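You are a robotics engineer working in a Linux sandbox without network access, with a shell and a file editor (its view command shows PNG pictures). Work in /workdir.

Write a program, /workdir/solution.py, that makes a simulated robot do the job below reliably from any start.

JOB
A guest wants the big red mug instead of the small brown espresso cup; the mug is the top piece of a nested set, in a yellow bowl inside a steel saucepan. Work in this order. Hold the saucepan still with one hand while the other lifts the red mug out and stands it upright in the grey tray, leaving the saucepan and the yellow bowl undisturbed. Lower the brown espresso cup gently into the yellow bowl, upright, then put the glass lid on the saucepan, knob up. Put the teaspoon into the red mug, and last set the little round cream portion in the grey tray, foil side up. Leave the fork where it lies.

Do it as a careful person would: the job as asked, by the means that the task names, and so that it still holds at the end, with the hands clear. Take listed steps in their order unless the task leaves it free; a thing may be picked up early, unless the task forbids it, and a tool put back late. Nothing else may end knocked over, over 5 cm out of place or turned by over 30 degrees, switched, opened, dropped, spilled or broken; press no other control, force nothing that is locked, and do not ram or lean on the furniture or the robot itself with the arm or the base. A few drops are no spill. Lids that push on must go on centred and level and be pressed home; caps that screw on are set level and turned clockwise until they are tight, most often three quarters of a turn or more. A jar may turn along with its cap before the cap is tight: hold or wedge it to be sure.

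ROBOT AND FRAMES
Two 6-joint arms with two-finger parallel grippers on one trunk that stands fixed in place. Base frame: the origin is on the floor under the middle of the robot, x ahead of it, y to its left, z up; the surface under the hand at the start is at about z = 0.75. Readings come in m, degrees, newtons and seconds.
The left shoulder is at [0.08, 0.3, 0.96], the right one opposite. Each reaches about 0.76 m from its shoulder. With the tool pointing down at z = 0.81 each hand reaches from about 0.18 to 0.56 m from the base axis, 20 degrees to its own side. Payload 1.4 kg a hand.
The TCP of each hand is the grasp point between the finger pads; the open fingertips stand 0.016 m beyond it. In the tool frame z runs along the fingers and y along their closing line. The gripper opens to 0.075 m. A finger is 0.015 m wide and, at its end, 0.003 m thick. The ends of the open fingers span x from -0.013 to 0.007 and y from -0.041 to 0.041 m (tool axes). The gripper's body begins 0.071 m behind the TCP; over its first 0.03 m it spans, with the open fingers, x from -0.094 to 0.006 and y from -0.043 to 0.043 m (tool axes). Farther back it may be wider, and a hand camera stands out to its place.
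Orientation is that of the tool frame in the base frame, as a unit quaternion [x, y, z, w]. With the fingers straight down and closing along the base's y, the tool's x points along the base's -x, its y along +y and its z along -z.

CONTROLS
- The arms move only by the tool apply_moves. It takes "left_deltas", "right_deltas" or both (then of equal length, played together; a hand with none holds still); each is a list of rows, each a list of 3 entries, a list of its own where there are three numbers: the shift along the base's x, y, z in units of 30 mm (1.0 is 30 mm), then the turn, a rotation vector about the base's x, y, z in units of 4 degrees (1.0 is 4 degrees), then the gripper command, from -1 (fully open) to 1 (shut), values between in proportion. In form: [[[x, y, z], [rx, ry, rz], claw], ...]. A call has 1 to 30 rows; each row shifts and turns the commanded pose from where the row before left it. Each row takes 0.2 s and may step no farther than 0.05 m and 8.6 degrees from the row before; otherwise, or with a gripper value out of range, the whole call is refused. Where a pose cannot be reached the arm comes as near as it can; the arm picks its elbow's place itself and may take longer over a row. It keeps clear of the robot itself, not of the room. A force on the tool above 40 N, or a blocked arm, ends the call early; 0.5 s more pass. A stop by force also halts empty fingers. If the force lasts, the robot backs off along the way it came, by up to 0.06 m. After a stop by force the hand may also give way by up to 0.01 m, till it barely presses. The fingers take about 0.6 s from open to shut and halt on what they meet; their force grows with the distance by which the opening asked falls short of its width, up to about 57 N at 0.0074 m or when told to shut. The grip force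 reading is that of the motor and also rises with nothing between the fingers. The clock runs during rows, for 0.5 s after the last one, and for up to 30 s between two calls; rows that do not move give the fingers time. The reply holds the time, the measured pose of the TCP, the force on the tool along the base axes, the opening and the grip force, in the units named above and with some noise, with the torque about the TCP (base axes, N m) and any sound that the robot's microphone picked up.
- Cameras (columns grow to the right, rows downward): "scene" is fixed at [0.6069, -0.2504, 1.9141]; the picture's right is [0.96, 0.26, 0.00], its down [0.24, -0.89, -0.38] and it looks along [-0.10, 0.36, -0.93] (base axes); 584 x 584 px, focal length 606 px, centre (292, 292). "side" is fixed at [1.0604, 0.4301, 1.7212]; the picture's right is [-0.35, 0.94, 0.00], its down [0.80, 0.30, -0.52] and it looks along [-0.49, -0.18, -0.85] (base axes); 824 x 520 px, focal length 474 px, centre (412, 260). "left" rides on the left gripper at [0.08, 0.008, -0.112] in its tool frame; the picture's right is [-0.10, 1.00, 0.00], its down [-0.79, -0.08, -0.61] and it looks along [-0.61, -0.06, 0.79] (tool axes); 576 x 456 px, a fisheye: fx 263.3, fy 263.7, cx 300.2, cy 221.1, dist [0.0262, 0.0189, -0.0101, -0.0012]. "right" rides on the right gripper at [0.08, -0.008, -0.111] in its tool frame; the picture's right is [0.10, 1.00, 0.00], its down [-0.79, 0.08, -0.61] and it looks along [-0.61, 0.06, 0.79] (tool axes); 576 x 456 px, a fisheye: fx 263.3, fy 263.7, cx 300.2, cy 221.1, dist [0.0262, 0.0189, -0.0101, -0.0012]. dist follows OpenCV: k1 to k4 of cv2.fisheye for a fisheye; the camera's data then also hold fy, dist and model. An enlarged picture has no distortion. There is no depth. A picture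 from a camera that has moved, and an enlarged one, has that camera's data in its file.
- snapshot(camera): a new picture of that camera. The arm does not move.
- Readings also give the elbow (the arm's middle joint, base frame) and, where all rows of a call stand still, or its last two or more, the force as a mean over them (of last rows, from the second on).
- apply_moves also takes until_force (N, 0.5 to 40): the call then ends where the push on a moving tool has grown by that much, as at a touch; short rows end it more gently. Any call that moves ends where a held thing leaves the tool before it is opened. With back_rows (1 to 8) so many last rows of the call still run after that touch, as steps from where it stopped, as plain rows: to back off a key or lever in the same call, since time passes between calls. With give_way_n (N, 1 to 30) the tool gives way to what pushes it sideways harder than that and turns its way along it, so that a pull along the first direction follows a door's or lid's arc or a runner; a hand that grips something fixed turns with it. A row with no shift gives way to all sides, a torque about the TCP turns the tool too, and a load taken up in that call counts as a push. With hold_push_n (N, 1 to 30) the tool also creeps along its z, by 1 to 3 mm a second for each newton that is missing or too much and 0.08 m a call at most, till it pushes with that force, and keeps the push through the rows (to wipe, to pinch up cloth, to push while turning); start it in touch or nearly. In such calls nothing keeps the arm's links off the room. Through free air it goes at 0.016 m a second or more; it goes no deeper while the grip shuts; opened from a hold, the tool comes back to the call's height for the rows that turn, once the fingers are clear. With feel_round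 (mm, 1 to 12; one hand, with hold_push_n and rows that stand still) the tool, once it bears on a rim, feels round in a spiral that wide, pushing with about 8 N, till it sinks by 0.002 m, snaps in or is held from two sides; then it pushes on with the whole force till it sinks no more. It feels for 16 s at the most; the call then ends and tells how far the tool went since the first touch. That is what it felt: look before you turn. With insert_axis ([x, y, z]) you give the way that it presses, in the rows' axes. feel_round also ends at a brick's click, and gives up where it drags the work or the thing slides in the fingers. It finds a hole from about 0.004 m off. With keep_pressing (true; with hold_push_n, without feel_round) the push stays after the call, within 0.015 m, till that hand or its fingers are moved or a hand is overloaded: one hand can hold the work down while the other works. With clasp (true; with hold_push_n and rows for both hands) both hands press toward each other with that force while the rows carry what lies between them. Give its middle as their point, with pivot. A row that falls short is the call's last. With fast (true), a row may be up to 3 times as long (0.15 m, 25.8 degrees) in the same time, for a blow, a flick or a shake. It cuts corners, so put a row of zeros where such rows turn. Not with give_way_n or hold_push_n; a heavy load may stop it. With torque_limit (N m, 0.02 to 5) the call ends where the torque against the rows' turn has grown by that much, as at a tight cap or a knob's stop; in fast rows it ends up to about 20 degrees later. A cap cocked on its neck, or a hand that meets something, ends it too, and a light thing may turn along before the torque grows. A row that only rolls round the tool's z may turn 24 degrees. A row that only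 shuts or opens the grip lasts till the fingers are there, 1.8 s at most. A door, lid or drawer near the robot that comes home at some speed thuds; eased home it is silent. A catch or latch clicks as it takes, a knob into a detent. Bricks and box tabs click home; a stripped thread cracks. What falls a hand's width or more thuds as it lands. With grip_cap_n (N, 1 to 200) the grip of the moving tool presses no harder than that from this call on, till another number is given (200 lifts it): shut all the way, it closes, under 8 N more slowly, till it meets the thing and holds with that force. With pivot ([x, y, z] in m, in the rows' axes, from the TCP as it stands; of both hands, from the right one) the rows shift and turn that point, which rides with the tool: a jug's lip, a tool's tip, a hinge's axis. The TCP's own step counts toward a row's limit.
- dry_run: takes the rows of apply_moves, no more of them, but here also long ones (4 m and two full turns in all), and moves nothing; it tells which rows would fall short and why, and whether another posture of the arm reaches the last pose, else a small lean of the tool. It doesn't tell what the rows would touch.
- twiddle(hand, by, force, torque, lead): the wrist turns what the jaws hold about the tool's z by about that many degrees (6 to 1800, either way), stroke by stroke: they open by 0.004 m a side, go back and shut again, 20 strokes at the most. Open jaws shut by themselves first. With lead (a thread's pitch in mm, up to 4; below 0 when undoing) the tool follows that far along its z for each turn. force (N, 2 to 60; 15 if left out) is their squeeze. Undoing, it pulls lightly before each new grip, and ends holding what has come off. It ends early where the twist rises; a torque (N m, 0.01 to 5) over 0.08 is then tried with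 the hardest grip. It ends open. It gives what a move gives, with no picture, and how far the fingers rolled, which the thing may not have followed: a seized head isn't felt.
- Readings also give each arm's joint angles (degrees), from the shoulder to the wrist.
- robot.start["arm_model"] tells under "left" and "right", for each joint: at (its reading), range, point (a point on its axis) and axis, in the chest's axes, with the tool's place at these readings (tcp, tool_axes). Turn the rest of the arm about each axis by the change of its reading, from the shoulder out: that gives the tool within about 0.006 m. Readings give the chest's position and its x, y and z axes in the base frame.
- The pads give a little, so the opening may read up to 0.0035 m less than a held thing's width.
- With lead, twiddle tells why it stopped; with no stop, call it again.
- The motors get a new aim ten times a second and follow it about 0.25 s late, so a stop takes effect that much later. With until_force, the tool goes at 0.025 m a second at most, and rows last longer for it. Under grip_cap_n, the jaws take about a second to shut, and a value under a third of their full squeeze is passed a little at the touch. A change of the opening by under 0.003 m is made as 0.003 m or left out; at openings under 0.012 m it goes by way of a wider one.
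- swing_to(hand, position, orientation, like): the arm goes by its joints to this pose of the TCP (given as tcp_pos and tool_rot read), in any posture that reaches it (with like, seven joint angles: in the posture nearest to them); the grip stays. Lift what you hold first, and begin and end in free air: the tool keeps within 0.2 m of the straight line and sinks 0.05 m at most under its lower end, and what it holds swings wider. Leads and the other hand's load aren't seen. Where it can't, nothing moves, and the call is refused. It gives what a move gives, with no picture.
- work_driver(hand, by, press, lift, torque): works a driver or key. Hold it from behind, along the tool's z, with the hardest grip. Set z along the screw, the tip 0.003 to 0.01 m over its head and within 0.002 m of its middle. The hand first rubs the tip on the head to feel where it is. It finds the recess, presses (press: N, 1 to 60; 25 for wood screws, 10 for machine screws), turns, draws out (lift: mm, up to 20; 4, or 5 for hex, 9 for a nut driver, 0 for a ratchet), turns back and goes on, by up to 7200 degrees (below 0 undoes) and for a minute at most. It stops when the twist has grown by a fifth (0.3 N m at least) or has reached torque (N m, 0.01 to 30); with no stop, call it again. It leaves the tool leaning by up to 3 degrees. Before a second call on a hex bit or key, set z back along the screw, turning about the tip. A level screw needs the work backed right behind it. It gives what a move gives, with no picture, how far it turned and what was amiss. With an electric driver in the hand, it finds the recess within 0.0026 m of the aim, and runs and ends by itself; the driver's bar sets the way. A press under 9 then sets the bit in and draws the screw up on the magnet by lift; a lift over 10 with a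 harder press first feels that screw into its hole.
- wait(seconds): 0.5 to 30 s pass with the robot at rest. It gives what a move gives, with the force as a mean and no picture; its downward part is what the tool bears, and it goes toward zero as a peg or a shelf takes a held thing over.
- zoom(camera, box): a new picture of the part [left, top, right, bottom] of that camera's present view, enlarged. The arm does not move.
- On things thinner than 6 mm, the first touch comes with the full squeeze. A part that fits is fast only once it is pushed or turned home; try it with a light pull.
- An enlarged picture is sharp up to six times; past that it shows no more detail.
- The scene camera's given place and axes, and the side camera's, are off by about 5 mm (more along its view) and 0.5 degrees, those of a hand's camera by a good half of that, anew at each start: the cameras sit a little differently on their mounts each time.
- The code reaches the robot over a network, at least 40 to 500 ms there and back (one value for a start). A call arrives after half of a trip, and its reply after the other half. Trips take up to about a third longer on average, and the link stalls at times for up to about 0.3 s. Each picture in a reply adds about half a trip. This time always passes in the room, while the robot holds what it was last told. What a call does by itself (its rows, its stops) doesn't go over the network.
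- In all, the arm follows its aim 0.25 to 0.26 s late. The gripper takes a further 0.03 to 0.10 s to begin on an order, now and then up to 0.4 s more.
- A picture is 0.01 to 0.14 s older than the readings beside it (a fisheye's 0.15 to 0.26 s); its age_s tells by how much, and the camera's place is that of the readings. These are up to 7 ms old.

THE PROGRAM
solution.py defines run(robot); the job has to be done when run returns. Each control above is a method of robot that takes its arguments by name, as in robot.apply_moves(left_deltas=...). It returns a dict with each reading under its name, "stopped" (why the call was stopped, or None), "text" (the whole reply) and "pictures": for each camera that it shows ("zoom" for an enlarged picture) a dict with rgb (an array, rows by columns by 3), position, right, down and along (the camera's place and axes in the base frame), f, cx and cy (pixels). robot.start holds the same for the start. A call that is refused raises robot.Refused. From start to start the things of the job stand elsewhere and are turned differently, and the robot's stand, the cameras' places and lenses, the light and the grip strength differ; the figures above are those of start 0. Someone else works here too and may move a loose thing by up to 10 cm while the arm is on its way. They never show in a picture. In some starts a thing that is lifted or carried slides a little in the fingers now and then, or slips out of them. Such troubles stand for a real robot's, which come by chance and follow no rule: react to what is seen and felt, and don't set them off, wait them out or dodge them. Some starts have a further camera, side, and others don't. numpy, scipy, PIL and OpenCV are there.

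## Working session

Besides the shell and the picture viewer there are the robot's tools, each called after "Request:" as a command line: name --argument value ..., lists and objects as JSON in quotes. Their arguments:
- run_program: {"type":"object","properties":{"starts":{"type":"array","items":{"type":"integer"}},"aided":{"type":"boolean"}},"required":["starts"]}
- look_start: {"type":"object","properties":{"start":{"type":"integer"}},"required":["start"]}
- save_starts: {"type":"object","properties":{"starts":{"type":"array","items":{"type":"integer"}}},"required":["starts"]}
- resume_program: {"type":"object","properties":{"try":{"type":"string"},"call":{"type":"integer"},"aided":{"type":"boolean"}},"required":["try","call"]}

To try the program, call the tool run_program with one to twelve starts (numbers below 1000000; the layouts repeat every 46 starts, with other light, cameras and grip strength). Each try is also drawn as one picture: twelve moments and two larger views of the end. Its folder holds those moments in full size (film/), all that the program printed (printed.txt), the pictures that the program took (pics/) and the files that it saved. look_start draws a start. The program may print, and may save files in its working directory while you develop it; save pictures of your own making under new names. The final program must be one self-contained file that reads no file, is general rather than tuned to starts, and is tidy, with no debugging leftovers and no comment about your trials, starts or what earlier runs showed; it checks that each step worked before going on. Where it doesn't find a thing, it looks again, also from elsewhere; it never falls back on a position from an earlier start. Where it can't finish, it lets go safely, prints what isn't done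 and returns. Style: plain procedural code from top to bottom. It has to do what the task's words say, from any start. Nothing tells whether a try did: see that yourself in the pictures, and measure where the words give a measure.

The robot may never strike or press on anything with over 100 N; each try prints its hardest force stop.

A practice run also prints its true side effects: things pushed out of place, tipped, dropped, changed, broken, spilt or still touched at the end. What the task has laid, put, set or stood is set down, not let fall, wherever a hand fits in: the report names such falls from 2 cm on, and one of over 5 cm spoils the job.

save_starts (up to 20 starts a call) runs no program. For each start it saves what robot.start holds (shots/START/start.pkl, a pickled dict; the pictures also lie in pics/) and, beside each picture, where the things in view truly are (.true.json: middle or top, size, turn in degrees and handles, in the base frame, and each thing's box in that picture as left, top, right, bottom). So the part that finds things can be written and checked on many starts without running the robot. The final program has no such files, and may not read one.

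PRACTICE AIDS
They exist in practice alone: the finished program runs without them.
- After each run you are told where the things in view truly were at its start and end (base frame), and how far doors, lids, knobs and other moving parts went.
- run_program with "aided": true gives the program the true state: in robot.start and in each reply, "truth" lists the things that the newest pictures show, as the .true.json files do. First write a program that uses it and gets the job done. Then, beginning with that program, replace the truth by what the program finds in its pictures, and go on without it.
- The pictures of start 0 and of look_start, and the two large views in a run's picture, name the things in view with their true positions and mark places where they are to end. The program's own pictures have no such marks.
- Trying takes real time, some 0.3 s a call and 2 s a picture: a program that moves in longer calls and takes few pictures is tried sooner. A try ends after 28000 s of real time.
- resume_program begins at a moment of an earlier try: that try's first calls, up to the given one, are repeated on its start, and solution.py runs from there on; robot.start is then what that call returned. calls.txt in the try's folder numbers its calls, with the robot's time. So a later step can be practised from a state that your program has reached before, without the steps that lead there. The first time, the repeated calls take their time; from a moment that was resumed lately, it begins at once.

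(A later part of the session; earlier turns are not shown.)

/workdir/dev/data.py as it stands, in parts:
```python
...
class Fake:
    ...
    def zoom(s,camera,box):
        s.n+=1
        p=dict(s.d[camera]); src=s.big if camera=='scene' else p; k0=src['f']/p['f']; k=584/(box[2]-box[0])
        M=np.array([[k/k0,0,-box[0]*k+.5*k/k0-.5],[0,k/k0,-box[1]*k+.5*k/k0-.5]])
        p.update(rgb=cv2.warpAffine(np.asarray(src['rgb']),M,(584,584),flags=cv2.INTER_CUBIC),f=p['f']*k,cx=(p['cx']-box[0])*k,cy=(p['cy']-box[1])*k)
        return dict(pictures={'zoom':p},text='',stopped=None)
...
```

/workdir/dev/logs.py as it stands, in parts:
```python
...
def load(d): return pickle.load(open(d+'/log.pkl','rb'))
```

View /workdir/runs/038_start5005/film.png

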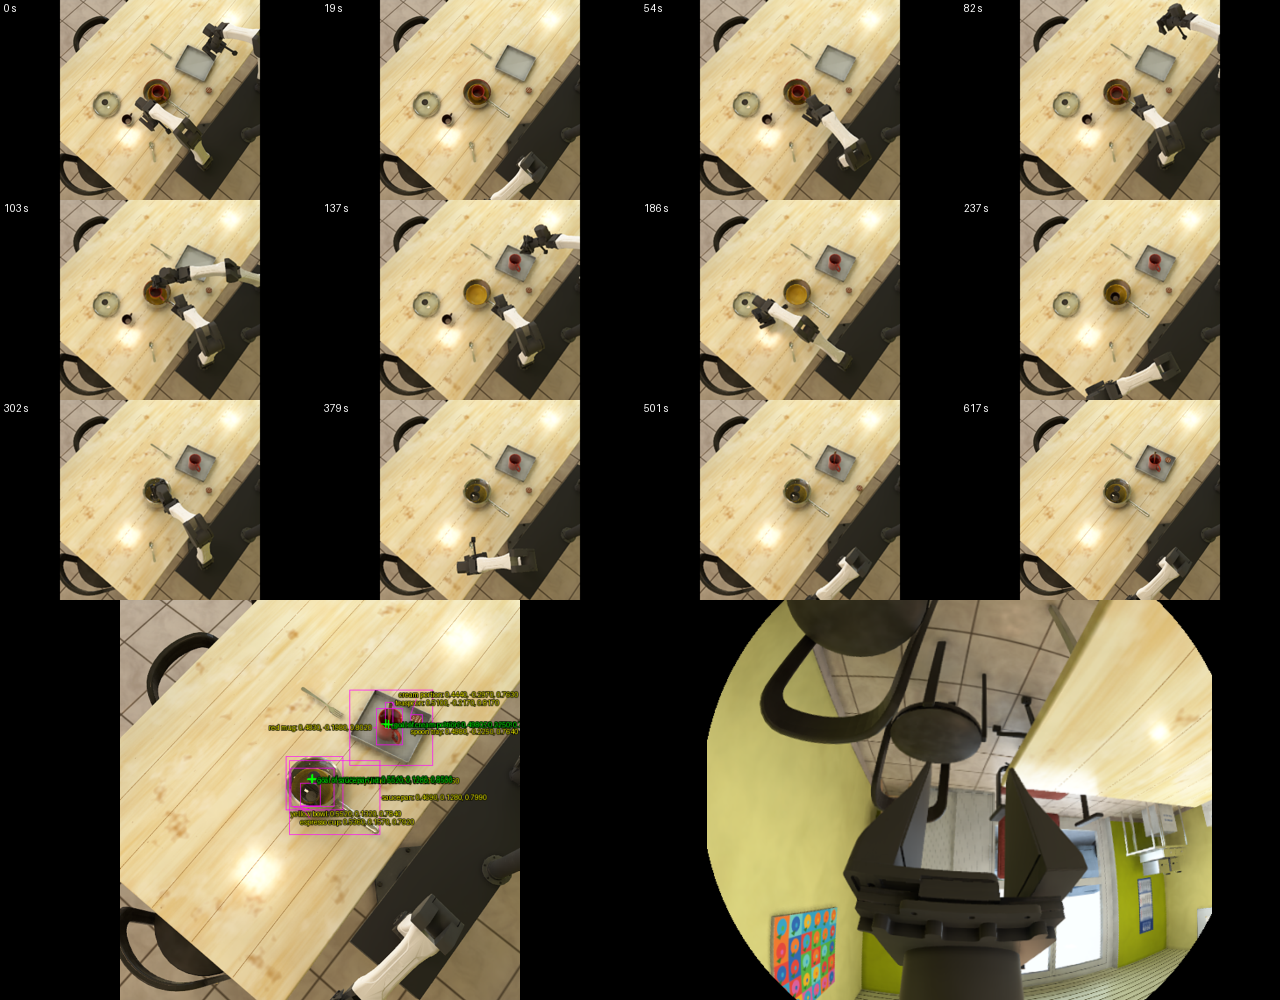

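```bash
cd /workdir; cat > /tmp/ends.py <<'EOF'
import sys,glob,json,cv2,numpy as np
run=sys.argv[1]; tiles=[]
for d in sorted(glob.glob('/workdir/runs/%s_*'%run)):
    zs=sorted(glob.glob(d+'/pics/*zoom.png'),key=lambda f:int(f.split('/')[-1].split('_')[0]))
    info=[(f,json.load(open(f[:-3]+'json'))) for f in zs[-12:]]
    info=[(f,j) for f,j in info]
    # last survey: the widest view is the pan's, then mug, tray, lid
    k=[i for i,(f,j) in enumerate(info)]
    fs=np.array([j['f'] for f,j in info])
    last_pan=max(i for i in k if fs[i]<fs.min()*1.2)
    pick=[info[min(last_pan+3,len(info)-1)][0],info[min(last_pan+2,len(info)-1)][0]]
    for f in pick:
        im=cv2.resize(cv2.imread(f),(320,320),interpolation=cv2.INTER_AREA)
        cv2.putText(im,d.split('start')[-1],(4,18),0,.6,(0,0,0),3);cv2.putText(im,d.split('start')[-1],(4,18),0,.6,(255,255,255),1)
        tiles.append(im)
while len(tiles)%6: tiles.append(0*tiles[0])
cv2.imwrite('/tmp/ends_%s.jpg'%run,np.vstack([np.hstack(tiles[i:i+6]) for i in range(0,len(tiles),6)]))
print('ok',len(tiles))
EOF
python3 /tmp/ends.py 038
```

```text
ok 24
```

View /tmp/ends_038.jpg

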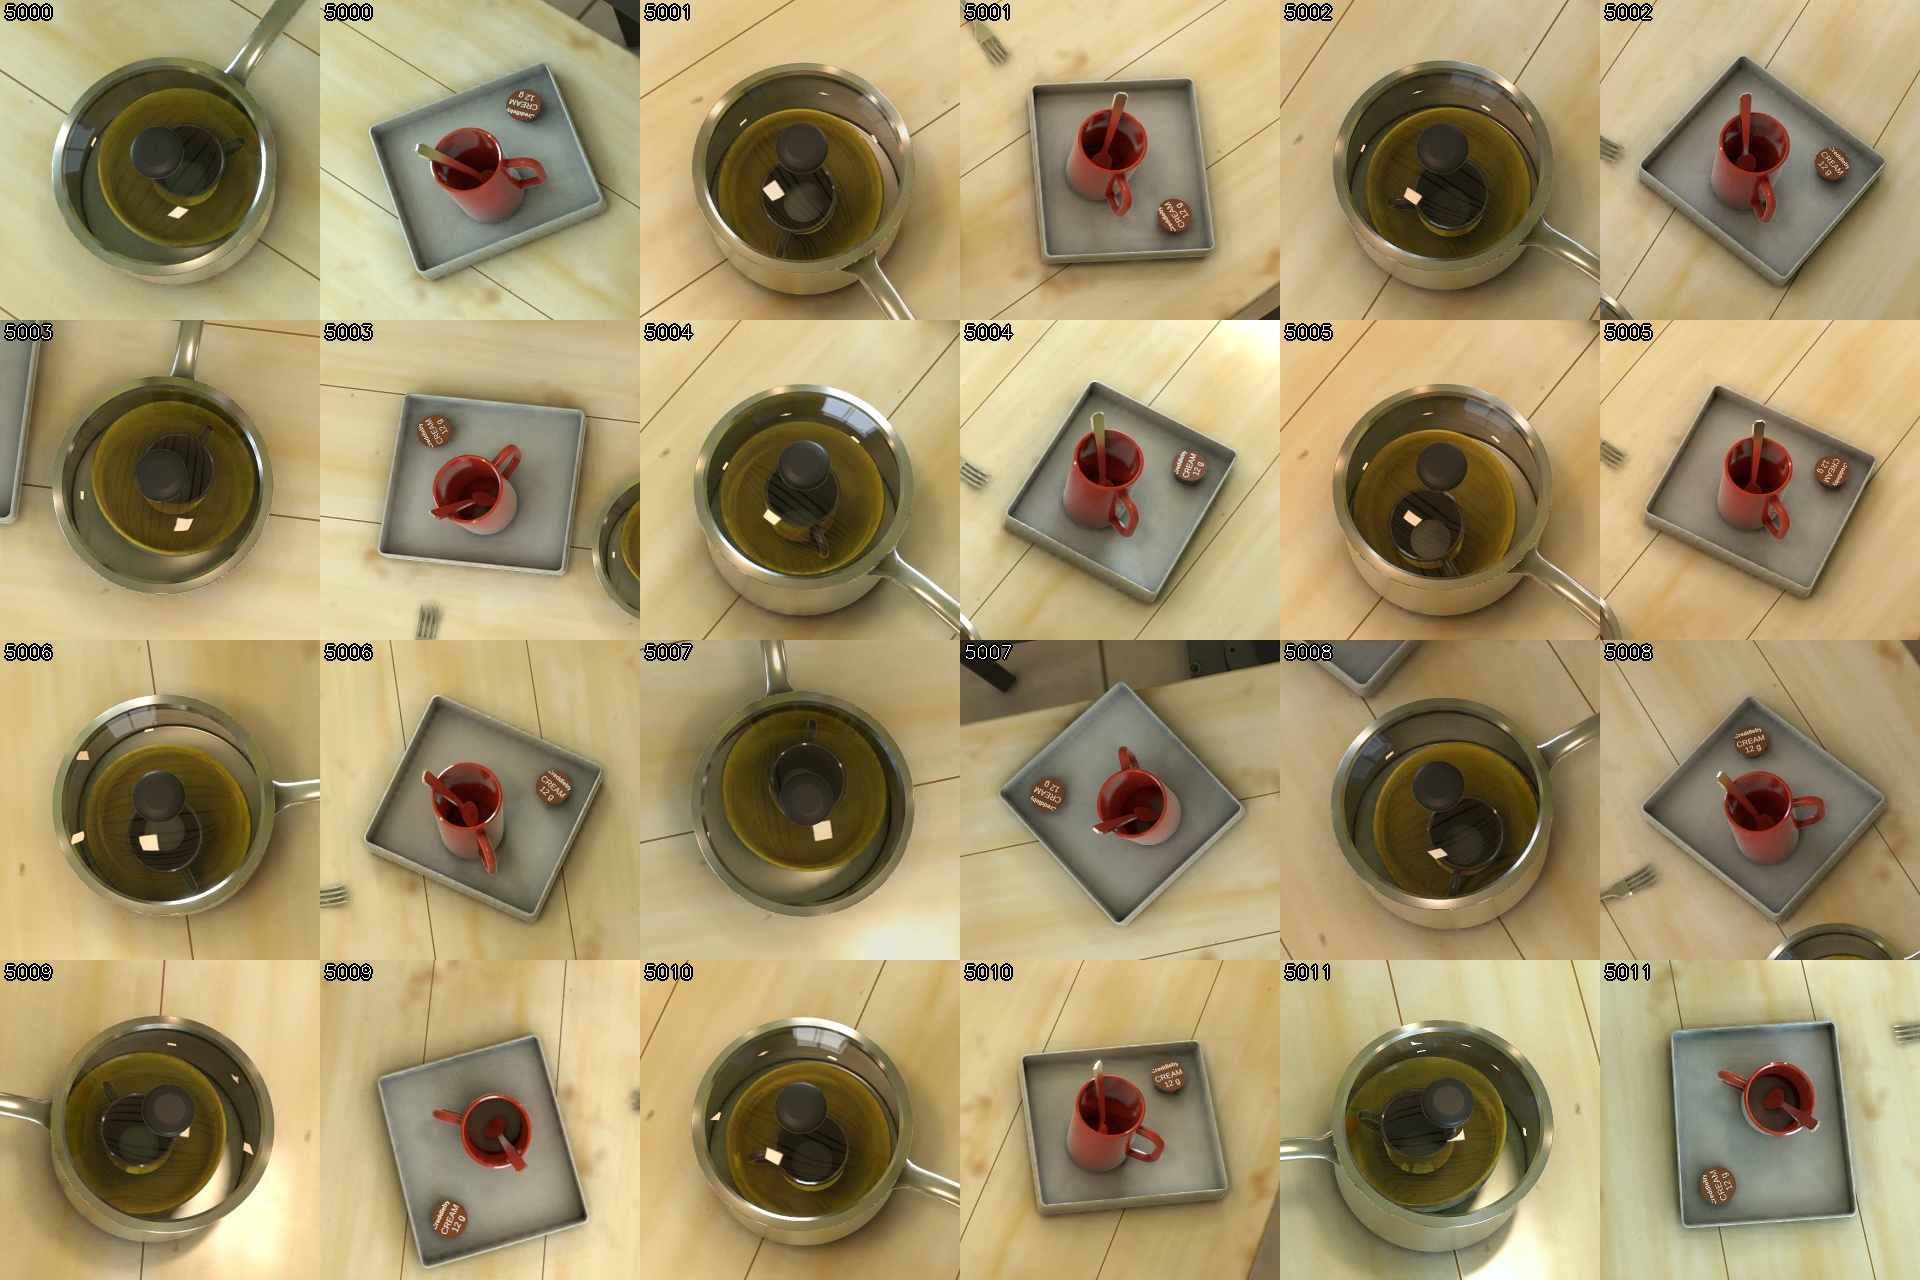

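Request:
run_program --starts '[5012,5013,5014,5015,5016,5017,5018,5019,5020,5021,5022,5023]'

```text
start 5012: the program ran to its end; ended at 496 s after 266 calls; force stops 0; side effects: none; picture: runs/039_start5012/film.png
truly, at the start (base frame, m): saucepan middle [0.467, 0.13, 0.799], turned 180.0 degrees; red mug middle [0.526, 0.13, 0.823], turned -180.0 degrees; spoon tray middle [0.465, -0.293, 0.764], turned 152.0 degrees; yellow bowl middle [0.544, 0.13, 0.785], turned -180.0 degrees; espresso cup middle [0.467, 0.326, 0.78], turned 85.0 degrees; saucepan lid middle [0.773, 0.382, 0.779], turned -13.0 degrees; teaspoon middle [0.351, 0.448, 0.755], turned -94.0 degrees; cream portion middle [0.335, -0.08, 0.759], turned 29.0 degrees; fork middle [0.75, -0.15, 0.756], turned -180.0 degrees
truly, at the end (base frame, m): saucepan middle [0.467, 0.131, 0.799], turned 179.0 degrees; red mug middle [0.49, -0.264, 0.802], turned 131.0 degrees; spoon tray middle [0.465, -0.293, 0.764], turned 151.0 degrees; yellow bowl middle [0.546, 0.133, 0.785], turned -175.0 degrees; espresso cup middle [0.53, 0.144, 0.795], turned 139.0 degrees; saucepan lid middle [0.552, 0.129, 0.865], turned -43.0 degrees; teaspoon middle [0.511, -0.296, 0.819], turned 115.0 degrees; cream portion middle [0.409, -0.337, 0.763], turned -103.0 degrees

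start 5013: the program ran to its end; ended at 546 s after 301 calls; force stops 0; side effects: none; picture: runs/039_start5013/film.png
truly, at the start (base frame, m): saucepan middle [0.467, 0.13, 0.799], turned 180.0 degrees; red mug middle [0.526, 0.13, 0.823], turned -180.0 degrees; spoon tray middle [0.438, -0.191, 0.764], turned -134.0 degrees; yellow bowl middle [0.544, 0.13, 0.785], turned -180.0 degrees; espresso cup middle [0.553, 0.333, 0.78], turned -116.0 degrees; saucepan lid middle [0.777, 0.35, 0.779], turned 101.0 degrees; teaspoon middle [0.451, 0.352, 0.755], turned -66.0 degrees; cream portion middle [0.246, 0.029, 0.759], turned 60.0 degrees; fork middle [0.75, -0.15, 0.756], turned -180.0 degrees
truly, at the end (base frame, m): saucepan middle [0.468, 0.13, 0.799], turned 180.0 degrees; red mug middle [0.425, -0.167, 0.802], turned -165.0 degrees; spoon tray middle [0.438, -0.191, 0.764], turned -134.0 degrees; yellow bowl middle [0.545, 0.13, 0.785], turned -177.0 degrees; espresso cup middle [0.525, 0.133, 0.795], turned 172.0 degrees; saucepan lid middle [0.551, 0.13, 0.865], turned 72.0 degrees; teaspoon middle [0.452, -0.176, 0.818], turned 122.0 degrees; cream portion middle [0.442, -0.285, 0.763], turned -18.0 degrees

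start 5014: the program ran to its end; ended at 607 s after 306 calls; force stops 0; side effects: none; picture: runs/039_start5014/film.png
truly, at the start (base frame, m): saucepan middle [0.467, 0.13, 0.799], turned 180.0 degrees; red mug middle [0.526, 0.13, 0.823], turned -180.0 degrees; spoon tray middle [0.478, -0.097, 0.764], turned -98.0 degrees; yellow bowl middle [0.544, 0.13, 0.785], turned -180.0 degrees; espresso cup middle [0.487, 0.373, 0.78], turned 75.0 degrees; saucepan lid middle [0.793, 0.309, 0.779], turned 56.0 degrees; teaspoon middle [0.237, 0.425, 0.755], turned -89.0 degrees; cream portion middle [0.263, -0.12, 0.759], turned -172.0 degrees; fork middle [0.75, -0.15, 0.756], turned -180.0 degrees
truly, at the end (base frame, m): saucepan middle [0.466, 0.13, 0.799], turned 180.0 degrees; red mug middle [0.478, -0.066, 0.802], turned 131.0 degrees; spoon tray middle [0.478, -0.097, 0.764], turned -98.0 degrees; yellow bowl middle [0.548, 0.135, 0.785], turned 175.0 degrees; espresso cup middle [0.533, 0.151, 0.797], turned 141.0 degrees; saucepan lid middle [0.55, 0.13, 0.865], turned 36.0 degrees; teaspoon middle [0.504, -0.089, 0.818], turned 141.0 degrees; cream portion middle [0.399, -0.149, 0.763], turned -121.0 degrees

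start 5015: the program ran to its end; ended at 547 s after 286 calls; force stops 0; side effects: none; picture: runs/039_start5015/film.png
truly, at the start (base frame, m): saucepan middle [0.517, 0.18, 0.799], turned 180.0 degrees; red mug middle [0.576, 0.18, 0.823], turned -180.0 degrees; spoon tray middle [0.465, -0.161, 0.764], turned 52.0 degrees; yellow bowl middle [0.594, 0.18, 0.785], turned -180.0 degrees; espresso cup middle [0.501, 0.39, 0.78], turned 77.0 degrees; saucepan lid middle [0.77, 0.391, 0.779], turned 178.0 degrees; teaspoon middle [0.304, 0.36, 0.755], turned -103.0 degrees; cream portion middle [0.465, 0.051, 0.759], turned 158.0 degrees; fork middle [0.8, -0.1, 0.756], turned -180.0 degrees
truly, at the end (base frame, m): saucepan middle [0.518, 0.182, 0.799], turned 179.0 degrees; red mug middle [0.451, -0.13, 0.802], turned -178.0 degrees; spoon tray middle [0.465, -0.161, 0.764], turned 52.0 degrees; yellow bowl middle [0.6, 0.185, 0.785], turned 180.0 degrees; espresso cup middle [0.591, 0.201, 0.796], turned 115.0 degrees; saucepan lid middle [0.603, 0.18, 0.866], turned 146.0 degrees; teaspoon middle [0.483, -0.138, 0.817], turned 138.0 degrees; cream portion middle [0.487, -0.249, 0.763], turned 135.0 degrees

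start 5016: the program ran to its end; ended at 984 s after 436 calls; force stops 0; side effects: none; picture: runs/039_start5016/film.png
truly, at the start (base frame, m): saucepan middle [0.517, 0.13, 0.799], turned 180.0 degrees; red mug middle [0.576, 0.13, 0.823], turned -180.0 degrees; spoon tray middle [0.514, -0.22, 0.764], turned -5.0 degrees; yellow bowl middle [0.594, 0.13, 0.785], turned -180.0 degrees; espresso cup middle [0.448, 0.441, 0.78], turned -1.0 degrees; saucepan lid middle [0.661, 0.394, 0.779], turned 97.0 degrees; teaspoon middle [0.312, 0.439, 0.755], turned 139.0 degrees; cream portion middle [0.343, -0.058, 0.759], turned 58.0 degrees; fork middle [0.8, -0.15, 0.756], turned -180.0 degrees
truly, at the end (base frame, m): saucepan middle [0.517, 0.131, 0.799], turned 179.0 degrees; red mug middle [0.518, -0.188, 0.802], turned 125.0 degrees; spoon tray middle [0.514, -0.22, 0.764], turned -5.0 degrees; yellow bowl middle [0.596, 0.134, 0.785], turned -175.0 degrees; espresso cup middle [0.593, 0.148, 0.796], turned 30.0 degrees; saucepan lid middle [0.601, 0.13, 0.865], turned 65.0 degrees; teaspoon middle [0.54, -0.222, 0.82], turned 117.0 degrees; cream portion middle [0.453, -0.284, 0.763], turned -3.0 degrees
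Trouble: stopped in row 4 (left hand): the held thing left the tool; the commanded pose is now the measured one
Trouble: the spoon is not between the fingers
Trouble: the spoon is not between the fingers
Trouble: the right hand does not see the cream where it was

start 5017: the program ran to its end; ended at 688 s after 329 calls; force stops 0; side effects: none; picture: runs/039_start5017/film.png
truly, at the start (base frame, m): saucepan middle [0.467, 0.13, 0.799], turned 180.0 degrees; red mug middle [0.526, 0.13, 0.823], turned -180.0 degrees; spoon tray middle [0.526, -0.116, 0.764], turned 3.0 degrees; yellow bowl middle [0.544, 0.13, 0.785], turned -180.0 degrees; espresso cup middle [0.468, 0.314, 0.78], turned -88.0 degrees; saucepan lid middle [0.804, 0.316, 0.779], turned 28.0 degrees; teaspoon middle [0.242, 0.351, 0.755], turned 118.0 degrees; cream portion middle [0.309, -0.086, 0.759], turned -32.0 degrees; fork middle [0.75, -0.15, 0.756], turned -180.0 degrees
truly, at the end (base frame, m): saucepan middle [0.467, 0.13, 0.799], turned 180.0 degrees; red mug middle [0.53, -0.083, 0.802], turned 145.0 degrees; spoon tray middle [0.526, -0.116, 0.764], turned 3.0 degrees; yellow bowl middle [0.545, 0.134, 0.785], turned -175.0 degrees; espresso cup middle [0.527, 0.139, 0.796], turned 176.0 degrees; saucepan lid middle [0.551, 0.131, 0.865], turned -2.0 degrees; teaspoon middle [0.56, -0.112, 0.82], turned 145.0 degrees; cream portion middle [0.473, -0.188, 0.763], turned -91.0 degrees
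Trouble: stopped in row 13 (left hand): the held thing left the tool; the commanded pose is now the measured one
Trouble: the left hand does not see the spoon where it was

start 5018: the program ran to its end; ended at 662 s after 320 calls; force stops 0; side effects: none; picture: runs/039_start5018/film.png
truly, at the start (base frame, m): saucepan middle [0.467, 0.13, 0.799], turned 180.0 degrees; red mug middle [0.526, 0.13, 0.823], turned -180.0 degrees; spoon tray middle [0.452, -0.192, 0.764], turned 179.0 degrees; yellow bowl middle [0.544, 0.13, 0.785], turned -180.0 degrees; espresso cup middle [0.448, 0.407, 0.78], turned 77.0 degrees; saucepan lid middle [0.77, 0.343, 0.779], turned -19.0 degrees; teaspoon middle [0.413, 0.272, 0.755], turned 4.0 degrees; cream portion middle [0.244, -0.006, 0.759], turned 66.0 degrees; fork middle [0.75, -0.15, 0.756], turned -180.0 degrees
truly, at the end (base frame, m): saucepan middle [0.467, 0.129, 0.799], turned -180.0 degrees; red mug middle [0.468, -0.154, 0.802], turned 132.0 degrees; spoon tray middle [0.452, -0.192, 0.764], turned 179.0 degrees; yellow bowl middle [0.549, 0.133, 0.784], turned 176.0 degrees; espresso cup middle [0.539, 0.158, 0.792], turned 109.0 degrees; saucepan lid middle [0.551, 0.13, 0.865], turned -49.0 degrees; teaspoon middle [0.494, -0.177, 0.817], turned 136.0 degrees; cream portion middle [0.424, -0.261, 0.763], turned -103.0 degrees

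start 5019: the program ran to its end; ended at 582 s after 304 calls; force stops 0; side effects: none; picture: runs/039_start5019/film.png
truly, at the start (base frame, m): saucepan middle [0.467, 0.18, 0.799], turned 180.0 degrees; red mug middle [0.526, 0.18, 0.823], turned -180.0 degrees; spoon tray middle [0.492, -0.242, 0.764], turned 140.0 degrees; yellow bowl middle [0.544, 0.18, 0.785], turned -180.0 degrees; espresso cup middle [0.54, 0.425, 0.78], turned 116.0 degrees; saucepan lid middle [0.73, 0.45, 0.779], turned -180.0 degrees; teaspoon middle [0.323, 0.479, 0.755], turned -158.0 degrees; cream portion middle [0.301, 0.039, 0.759], turned 95.0 degrees; fork middle [0.75, -0.1, 0.756], turned -180.0 degrees
truly, at the end (base frame, m): saucepan middle [0.467, 0.181, 0.799], turned 179.0 degrees; red mug middle [0.507, -0.227, 0.802], turned 159.0 degrees; spoon tray middle [0.492, -0.242, 0.764], turned 140.0 degrees; yellow bowl middle [0.545, 0.181, 0.785], turned -176.0 degrees; espresso cup middle [0.524, 0.185, 0.795], turned 162.0 degrees; saucepan lid middle [0.551, 0.18, 0.865], turned 150.0 degrees; teaspoon middle [0.534, -0.247, 0.819], turned 122.0 degrees; cream portion middle [0.407, -0.258, 0.763], turned -36.0 degrees
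Trouble: the left hand does not see the cup where it was

start 5020: the program ran to its end; ended at 547 s after 282 calls; force stops 0; side effects: none; picture: runs/039_start5020/film.png
truly, at the start (base frame, m): saucepan middle [0.467, 0.13, 0.799], turned 180.0 degrees; red mug middle [0.526, 0.13, 0.823], turned -180.0 degrees; spoon tray middle [0.456, -0.189, 0.764], turned -5.0 degrees; yellow bowl middle [0.544, 0.13, 0.785], turned -180.0 degrees; espresso cup middle [0.529, 0.393, 0.78], turned 23.0 degrees; saucepan lid middle [0.785, 0.337, 0.779], turned -10.0 degrees; teaspoon middle [0.351, 0.434, 0.755], turned -23.0 degrees; cream portion middle [0.251, 0.085, 0.759], turned -76.0 degrees; fork middle [0.75, -0.15, 0.756], turned -180.0 degrees
truly, at the end (base frame, m): saucepan middle [0.467, 0.129, 0.799], turned 179.0 degrees; red mug middle [0.473, -0.153, 0.802], turned 131.0 degrees; spoon tray middle [0.456, -0.189, 0.764], turned -6.0 degrees; yellow bowl middle [0.55, 0.133, 0.784], turned 160.0 degrees; espresso cup middle [0.554, 0.163, 0.793], turned 49.0 degrees; saucepan lid middle [0.55, 0.127, 0.865], turned -40.0 degrees; teaspoon middle [0.502, -0.18, 0.82], turned 146.0 degrees; cream portion middle [0.402, -0.217, 0.763], turned -177.0 degrees

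start 5021: the program ran to its end; ended at 640 s after 309 calls; force stops 0; side effects: none; picture: runs/039_start5021/film.png
truly, at the start (base frame, m): saucepan middle [0.467, 0.13, 0.799], turned 180.0 degrees; red mug middle [0.526, 0.13, 0.823], turned -180.0 degrees; spoon tray middle [0.401, -0.267, 0.764], turned 77.0 degrees; yellow bowl middle [0.544, 0.13, 0.785], turned -180.0 degrees; espresso cup middle [0.528, 0.362, 0.78], turned -8.0 degrees; saucepan lid middle [0.789, 0.391, 0.779], turned -168.0 degrees; teaspoon middle [0.375, 0.385, 0.755], turned 77.0 degrees; cream portion middle [0.316, -0.053, 0.759], turned 150.0 degrees; fork middle [0.75, -0.15, 0.756], turned -180.0 degrees
truly, at the end (base frame, m): saucepan middle [0.467, 0.131, 0.799], turned 179.0 degrees; red mug middle [0.403, -0.233, 0.802], turned 125.0 degrees; spoon tray middle [0.401, -0.267, 0.764], turned 77.0 degrees; yellow bowl middle [0.548, 0.135, 0.785], turned 179.0 degrees; espresso cup middle [0.554, 0.15, 0.797], turned 39.0 degrees; saucepan lid middle [0.551, 0.13, 0.866], turned 161.0 degrees; teaspoon middle [0.424, -0.264, 0.821], turned 108.0 degrees; cream portion middle [0.323, -0.31, 0.763], turned 60.0 degrees

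start 5022: the program ran to its end; ended at 584 s after 330 calls; force stops 0; side effects: none; picture: runs/039_start5022/film.png
truly, at the start (base frame, m): saucepan middle [0.417, 0.18, 0.799], turned 180.0 degrees; red mug middle [0.476, 0.18, 0.823], turned -180.0 degrees; spoon tray middle [0.458, -0.211, 0.764], turned -178.0 degrees; yellow bowl middle [0.494, 0.18, 0.785], turned -180.0 degrees; espresso cup middle [0.46, 0.436, 0.78], turned 145.0 degrees; saucepan lid middle [0.767, 0.43, 0.779], turned -12.0 degrees; teaspoon middle [0.243, 0.515, 0.755], turned 16.0 degrees; cream portion middle [0.377, -0.011, 0.759], turned 9.0 degrees; fork middle [0.7, -0.1, 0.756], turned -180.0 degrees
truly, at the end (base frame, m): saucepan middle [0.421, 0.18, 0.799], turned 179.0 degrees; red mug middle [0.466, -0.175, 0.802], turned 146.0 degrees; spoon tray middle [0.458, -0.211, 0.764], turned -178.0 degrees; yellow bowl middle [0.5, 0.182, 0.785], turned -180.0 degrees; espresso cup middle [0.486, 0.195, 0.795], turned 133.0 degrees; saucepan lid middle [0.503, 0.18, 0.866], turned -53.0 degrees; teaspoon middle [0.492, -0.196, 0.816], turned 135.0 degrees; cream portion middle [0.434, -0.281, 0.763], turned -107.0 degrees

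start 5023: the program ran to its end; ended at 515 s after 267 calls; force stops 0; side effects: none; picture: runs/039_start5023/film.png
truly, at the start (base frame, m): saucepan middle [0.467, 0.13, 0.799], turned 180.0 degrees; red mug middle [0.526, 0.13, 0.823], turned -180.0 degrees; spoon tray middle [0.433, -0.294, 0.764], turned -88.0 degrees; yellow bowl middle [0.544, 0.13, 0.785], turned -180.0 degrees; espresso cup middle [0.466, 0.373, 0.78], turned -5.0 degrees; saucepan lid middle [0.729, 0.356, 0.779], turned 87.0 degrees; teaspoon middle [0.287, 0.376, 0.755], turned -82.0 degrees; cream portion middle [0.318, -0.078, 0.759], turned -165.0 degrees; fork middle [0.75, -0.15, 0.756], turned -180.0 degrees
truly, at the end (base frame, m): saucepan middle [0.467, 0.131, 0.799], turned 179.0 degrees; red mug middle [0.426, -0.265, 0.802], turned 139.0 degrees; spoon tray middle [0.433, -0.294, 0.764], turned -88.0 degrees; yellow bowl middle [0.552, 0.129, 0.786], turned -177.0 degrees; espresso cup middle [0.563, 0.123, 0.799], turned -32.0 degrees; saucepan lid middle [0.552, 0.13, 0.865], turned 55.0 degrees; teaspoon middle [0.448, -0.288, 0.815], turned 123.0 degrees; cream portion middle [0.369, -0.356, 0.763], turned 122.0 degrees
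```

```bash
cd /workdir; cmp solution.py banked_038.py && cmp solution.py runs/039_start5023/solution.py && echo "solution.py is the file of runs 038 and 039"; python3 /tmp/ends.py 039; for r in runs/039_start5016 runs/039_start5017; do echo $r; head -3 $r/calls.txt; grep -n -i "stop\|left the\|wait" $r/calls.txt | cut -c1-160; ls $r/film; done
```

```text
solution.py is the file of runs 038 and 039
ok 24
runs/039_start5016
1 7.2 s apply_moves
2 8.2 s apply_moves
3 14.9 s apply_moves
210:210 441.2 s wait
213:213 446.7 s wait
259:259 552.0 s wait
262:262 557.8 s wait
304:304 658.6 s wait
307:307 664.2 s wait
383:383 859.2 s wait
384:384 860.5 s wait
00_0s.png
01_41s.png
02_71s.png
03_107s.png
04_153s.png
05_224s.png
06_322s.png
07_454s.png
08_640s.png
09_752s.png
10_879s.png
11_984s.png
runs/039_start5017
1 7.3 s apply_moves
2 8.1 s apply_moves
3 14.8 s apply_moves
154:154 293.9 s wait
156:156 297.9 s wait
225:225 440.9 s wait
227:227 445.1 s wait
00_0s.png
01_19s.png
02_26s.png
03_72s.png
04_100s.png
05_126s.png
06_187s.png
07_242s.png
08_305s.png
09_441s.png
10_563s.png
11_688s.png
```

View /tmp/ends_039.jpg

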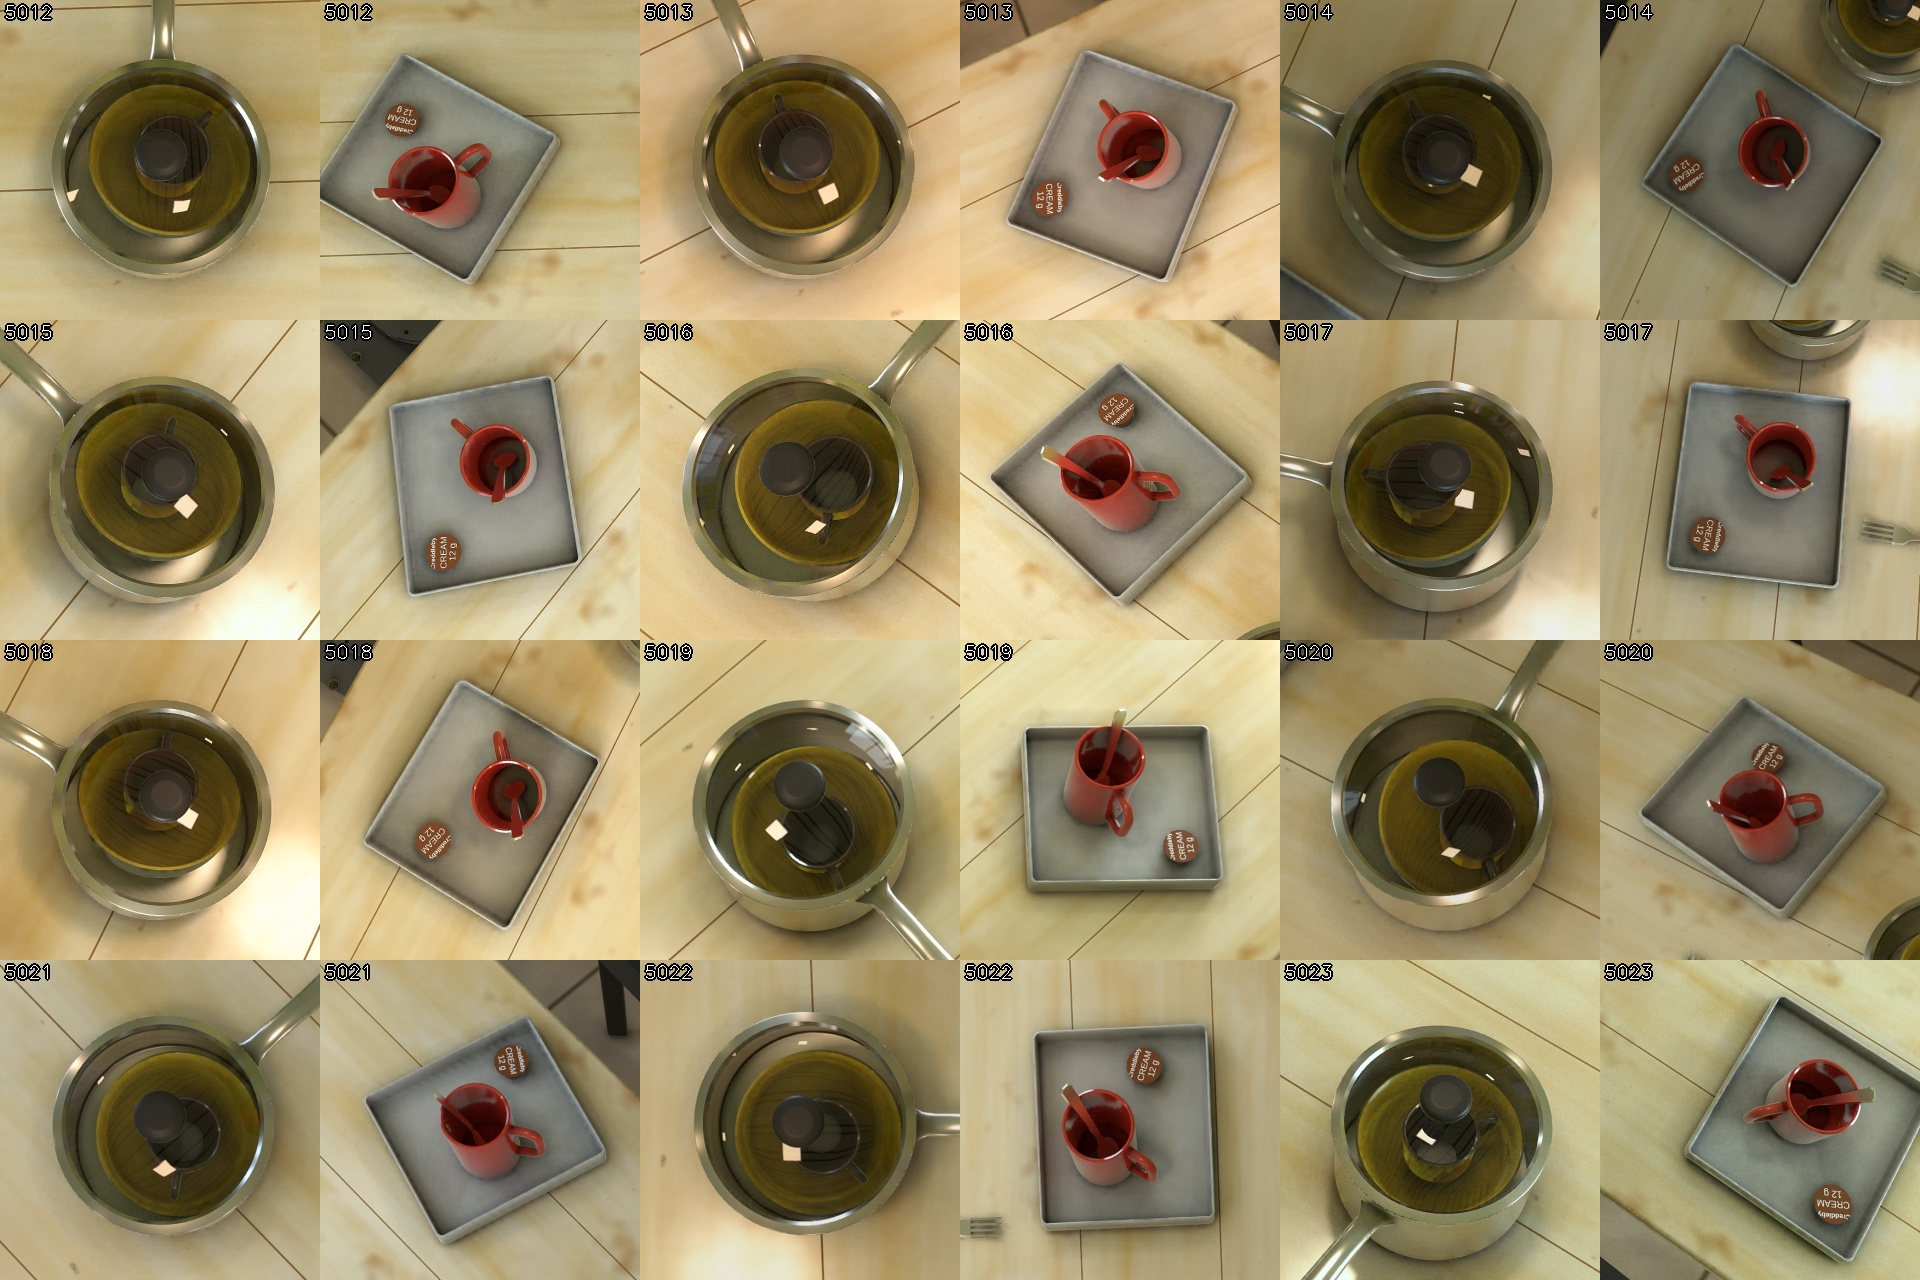

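```bash
cd /workdir; cat > /tmp/slip.py <<'EOF'
import glob,cv2,numpy as np
rows=[]
for d,k in (('039_start5016',210),('039_start5017',154)):
    calls=[l.split() for l in open('/workdir/runs/%s/calls.txt'%d)]
    print(d,[(c[0],c[3]) for c in calls[k-10:k+14]])
    fs=sorted(glob.glob('/workdir/runs/%s/pics/*.png'%d),key=lambda f:int(f.split('/')[-1].split('_')[0]))
    num=lambda f:int(f.split('/')[-1].split('_')[0])
    zooms=[f for f in fs if f.endswith('zoom.png')]; zc=[int(c[0]) for c in calls if c[3]=='zoom']
    after=[f for f,c in zip(zooms,zc) if c>k][:7]
    before=[f for f in fs if f.endswith('left.png') and num(f)<num(after[0])]
    # last left-hand pictures: well before the slip, just before it, and after it
    pick=[before[-9],before[-7],before[-5]]+[after[0],after[3],after[6]]
    t=[]
    for f in pick:
        im=cv2.resize(cv2.imread(f),(320,300),interpolation=cv2.INTER_AREA); s=d[-4:]+' '+f.split('/')[-1][:-4]
        cv2.putText(im,s,(4,18),0,.55,(0,0,0),3);cv2.putText(im,s,(4,18),0,.55,(255,255,255),1); t.append(im)
    rows.append(np.hstack(t))
cv2.imwrite('/tmp/slip.jpg',np.vstack(rows))
EOF
python3 /tmp/slip.py && echo made; python3 -c "import ast;ast.parse(open('/workdir/solution.py').read())"; grep -n -i "dbg\|open(\|truth\|trial\|pickle" solution.py; grep -n "^import\|^from" solution.py
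```

```text
039_start5016 [('201', 'apply_moves'), ('202', 'apply_moves'), ('203', 'apply_moves'), ('204', 'apply_moves'), ('205', 'apply_moves'), ('206', 'apply_moves'), ('207', 'snapshot'), ('208', 'apply_moves'), ('209', 'apply_moves'), ('210', 'wait'), ('211', 'apply_moves'), ('212', 'apply_moves'), ('213', 'wait'), ('214', 'apply_moves'), ('215', 'apply_moves'), ('216', 'apply_moves'), ('217', 'zoom'), ('218', 'zoom'), ('219', 'zoom'), ('220', 'zoom'), ('221', 'zoom'), ('222', 'zoom'), ('223', 'zoom'), ('224', 'zoom')]
039_start5017 [('145', 'snapshot'), ('146', 'apply_moves'), ('147', 'apply_moves'), ('148', 'snapshot'), ('149', 'apply_moves'), ('150', 'apply_moves'), ('151', 'apply_moves'), ('152', 'apply_moves'), ('153', 'apply_moves'), ('154', 'wait'), ('155', 'apply_moves'), ('156', 'wait'), ('157', 'apply_moves'), ('158', 'apply_moves'), ('159', 'zoom'), ('160', 'zoom'), ('161', 'zoom'), ('162', 'zoom'), ('163', 'zoom'), ('164', 'zoom'), ('165', 'zoom'), ('166', 'apply_moves'), ('167', 'apply_moves'), ('168', 'apply_moves')]
made
6:import cv2
7:import numpy as np
8:from scipy.spatial.transform import Rotation
```

View /tmp/slip.jpg

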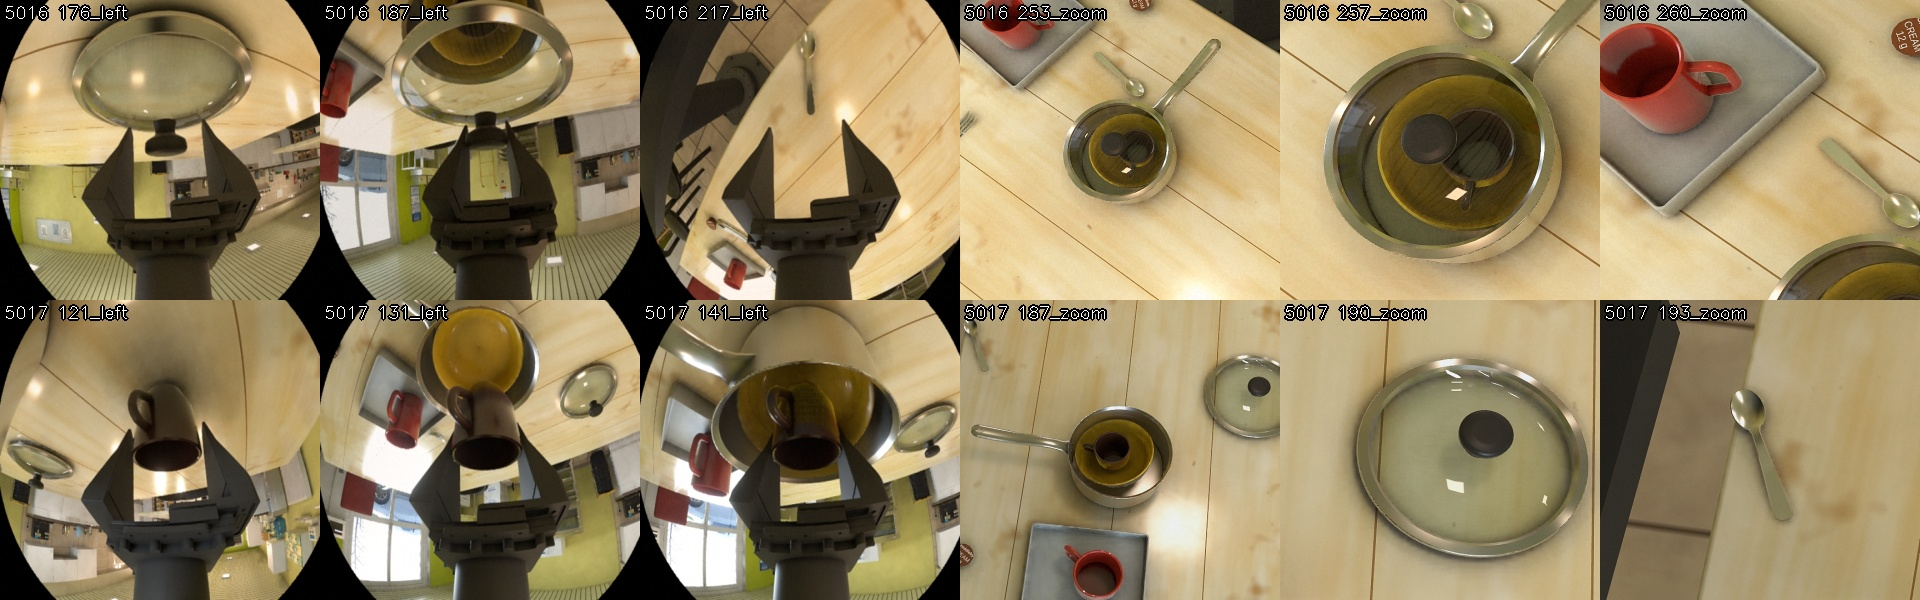

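```bash
cd /workdir; cat > /tmp/slip2.py <<'EOF'
import glob,cv2,json,numpy as np
d='/workdir/runs/039_start5017'
num=lambda f:int(f.split('/')[-1].split('_')[0])
fs=[f for f in sorted(glob.glob(d+'/pics/*left.png'),key=num) if 141<num(f)<187]
t=[]
for f in fs:
    print(f.split('/')[-1],np.round(json.load(open(f[:-3]+'json'))['position'],3))
    im=cv2.resize(cv2.imread(f),(380,300),interpolation=cv2.INTER_AREA); s=f.split('/')[-1][:-4]
    cv2.putText(im,s,(4,18),0,.55,(0,0,0),3);cv2.putText(im,s,(4,18),0,.55,(255,255,255),1); t.append(im)
cv2.imwrite('/tmp/slip2.jpg',np.hstack(t))
EOF
python3 /tmp/slip2.py; sed -n '128,156p' runs/039_start5017/calls.txt | tr '\n' ';'
```

```text
165_left.png [0.594 0.307 0.837]
168_left.png [0.612 0.32  0.807]
171_left.png [0.637 0.318 0.794]
174_left.png [0.648 0.319 0.778]
128 254.6 s apply_moves;129 254.8 s zoom;130 255.7 s zoom;131 256.9 s zoom;132 257.4 s zoom;133 258.4 s zoom;134 259.7 s zoom;135 260.6 s zoom;136 262.2 s apply_moves;137 268.9 s apply_moves;138 272.1 s apply_moves;139 272.3 s snapshot;140 274.2 s apply_moves;141 276.2 s apply_moves;142 276.4 s snapshot;143 279.1 s apply_moves;144 280.2 s apply_moves;145 280.3 s snapshot;146 282.7 s apply_moves;147 283.7 s apply_moves;148 283.9 s snapshot;149 285.7 s apply_moves;150 286.8 s apply_moves;151 287.8 s apply_moves;152 289.1 s apply_moves;153 292.8 s apply_moves;154 293.9 s wait;155 296.8 s apply_moves;156 297.9 s wait;
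```

View /tmp/slip2.jpg

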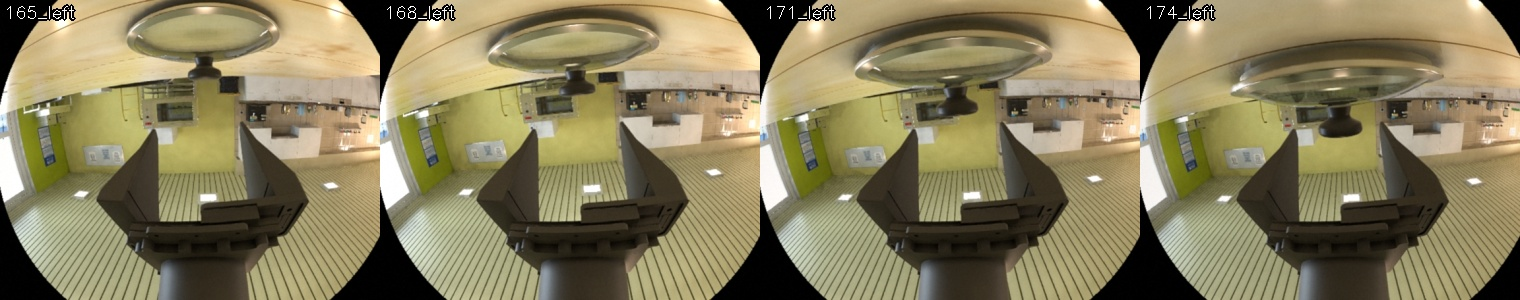

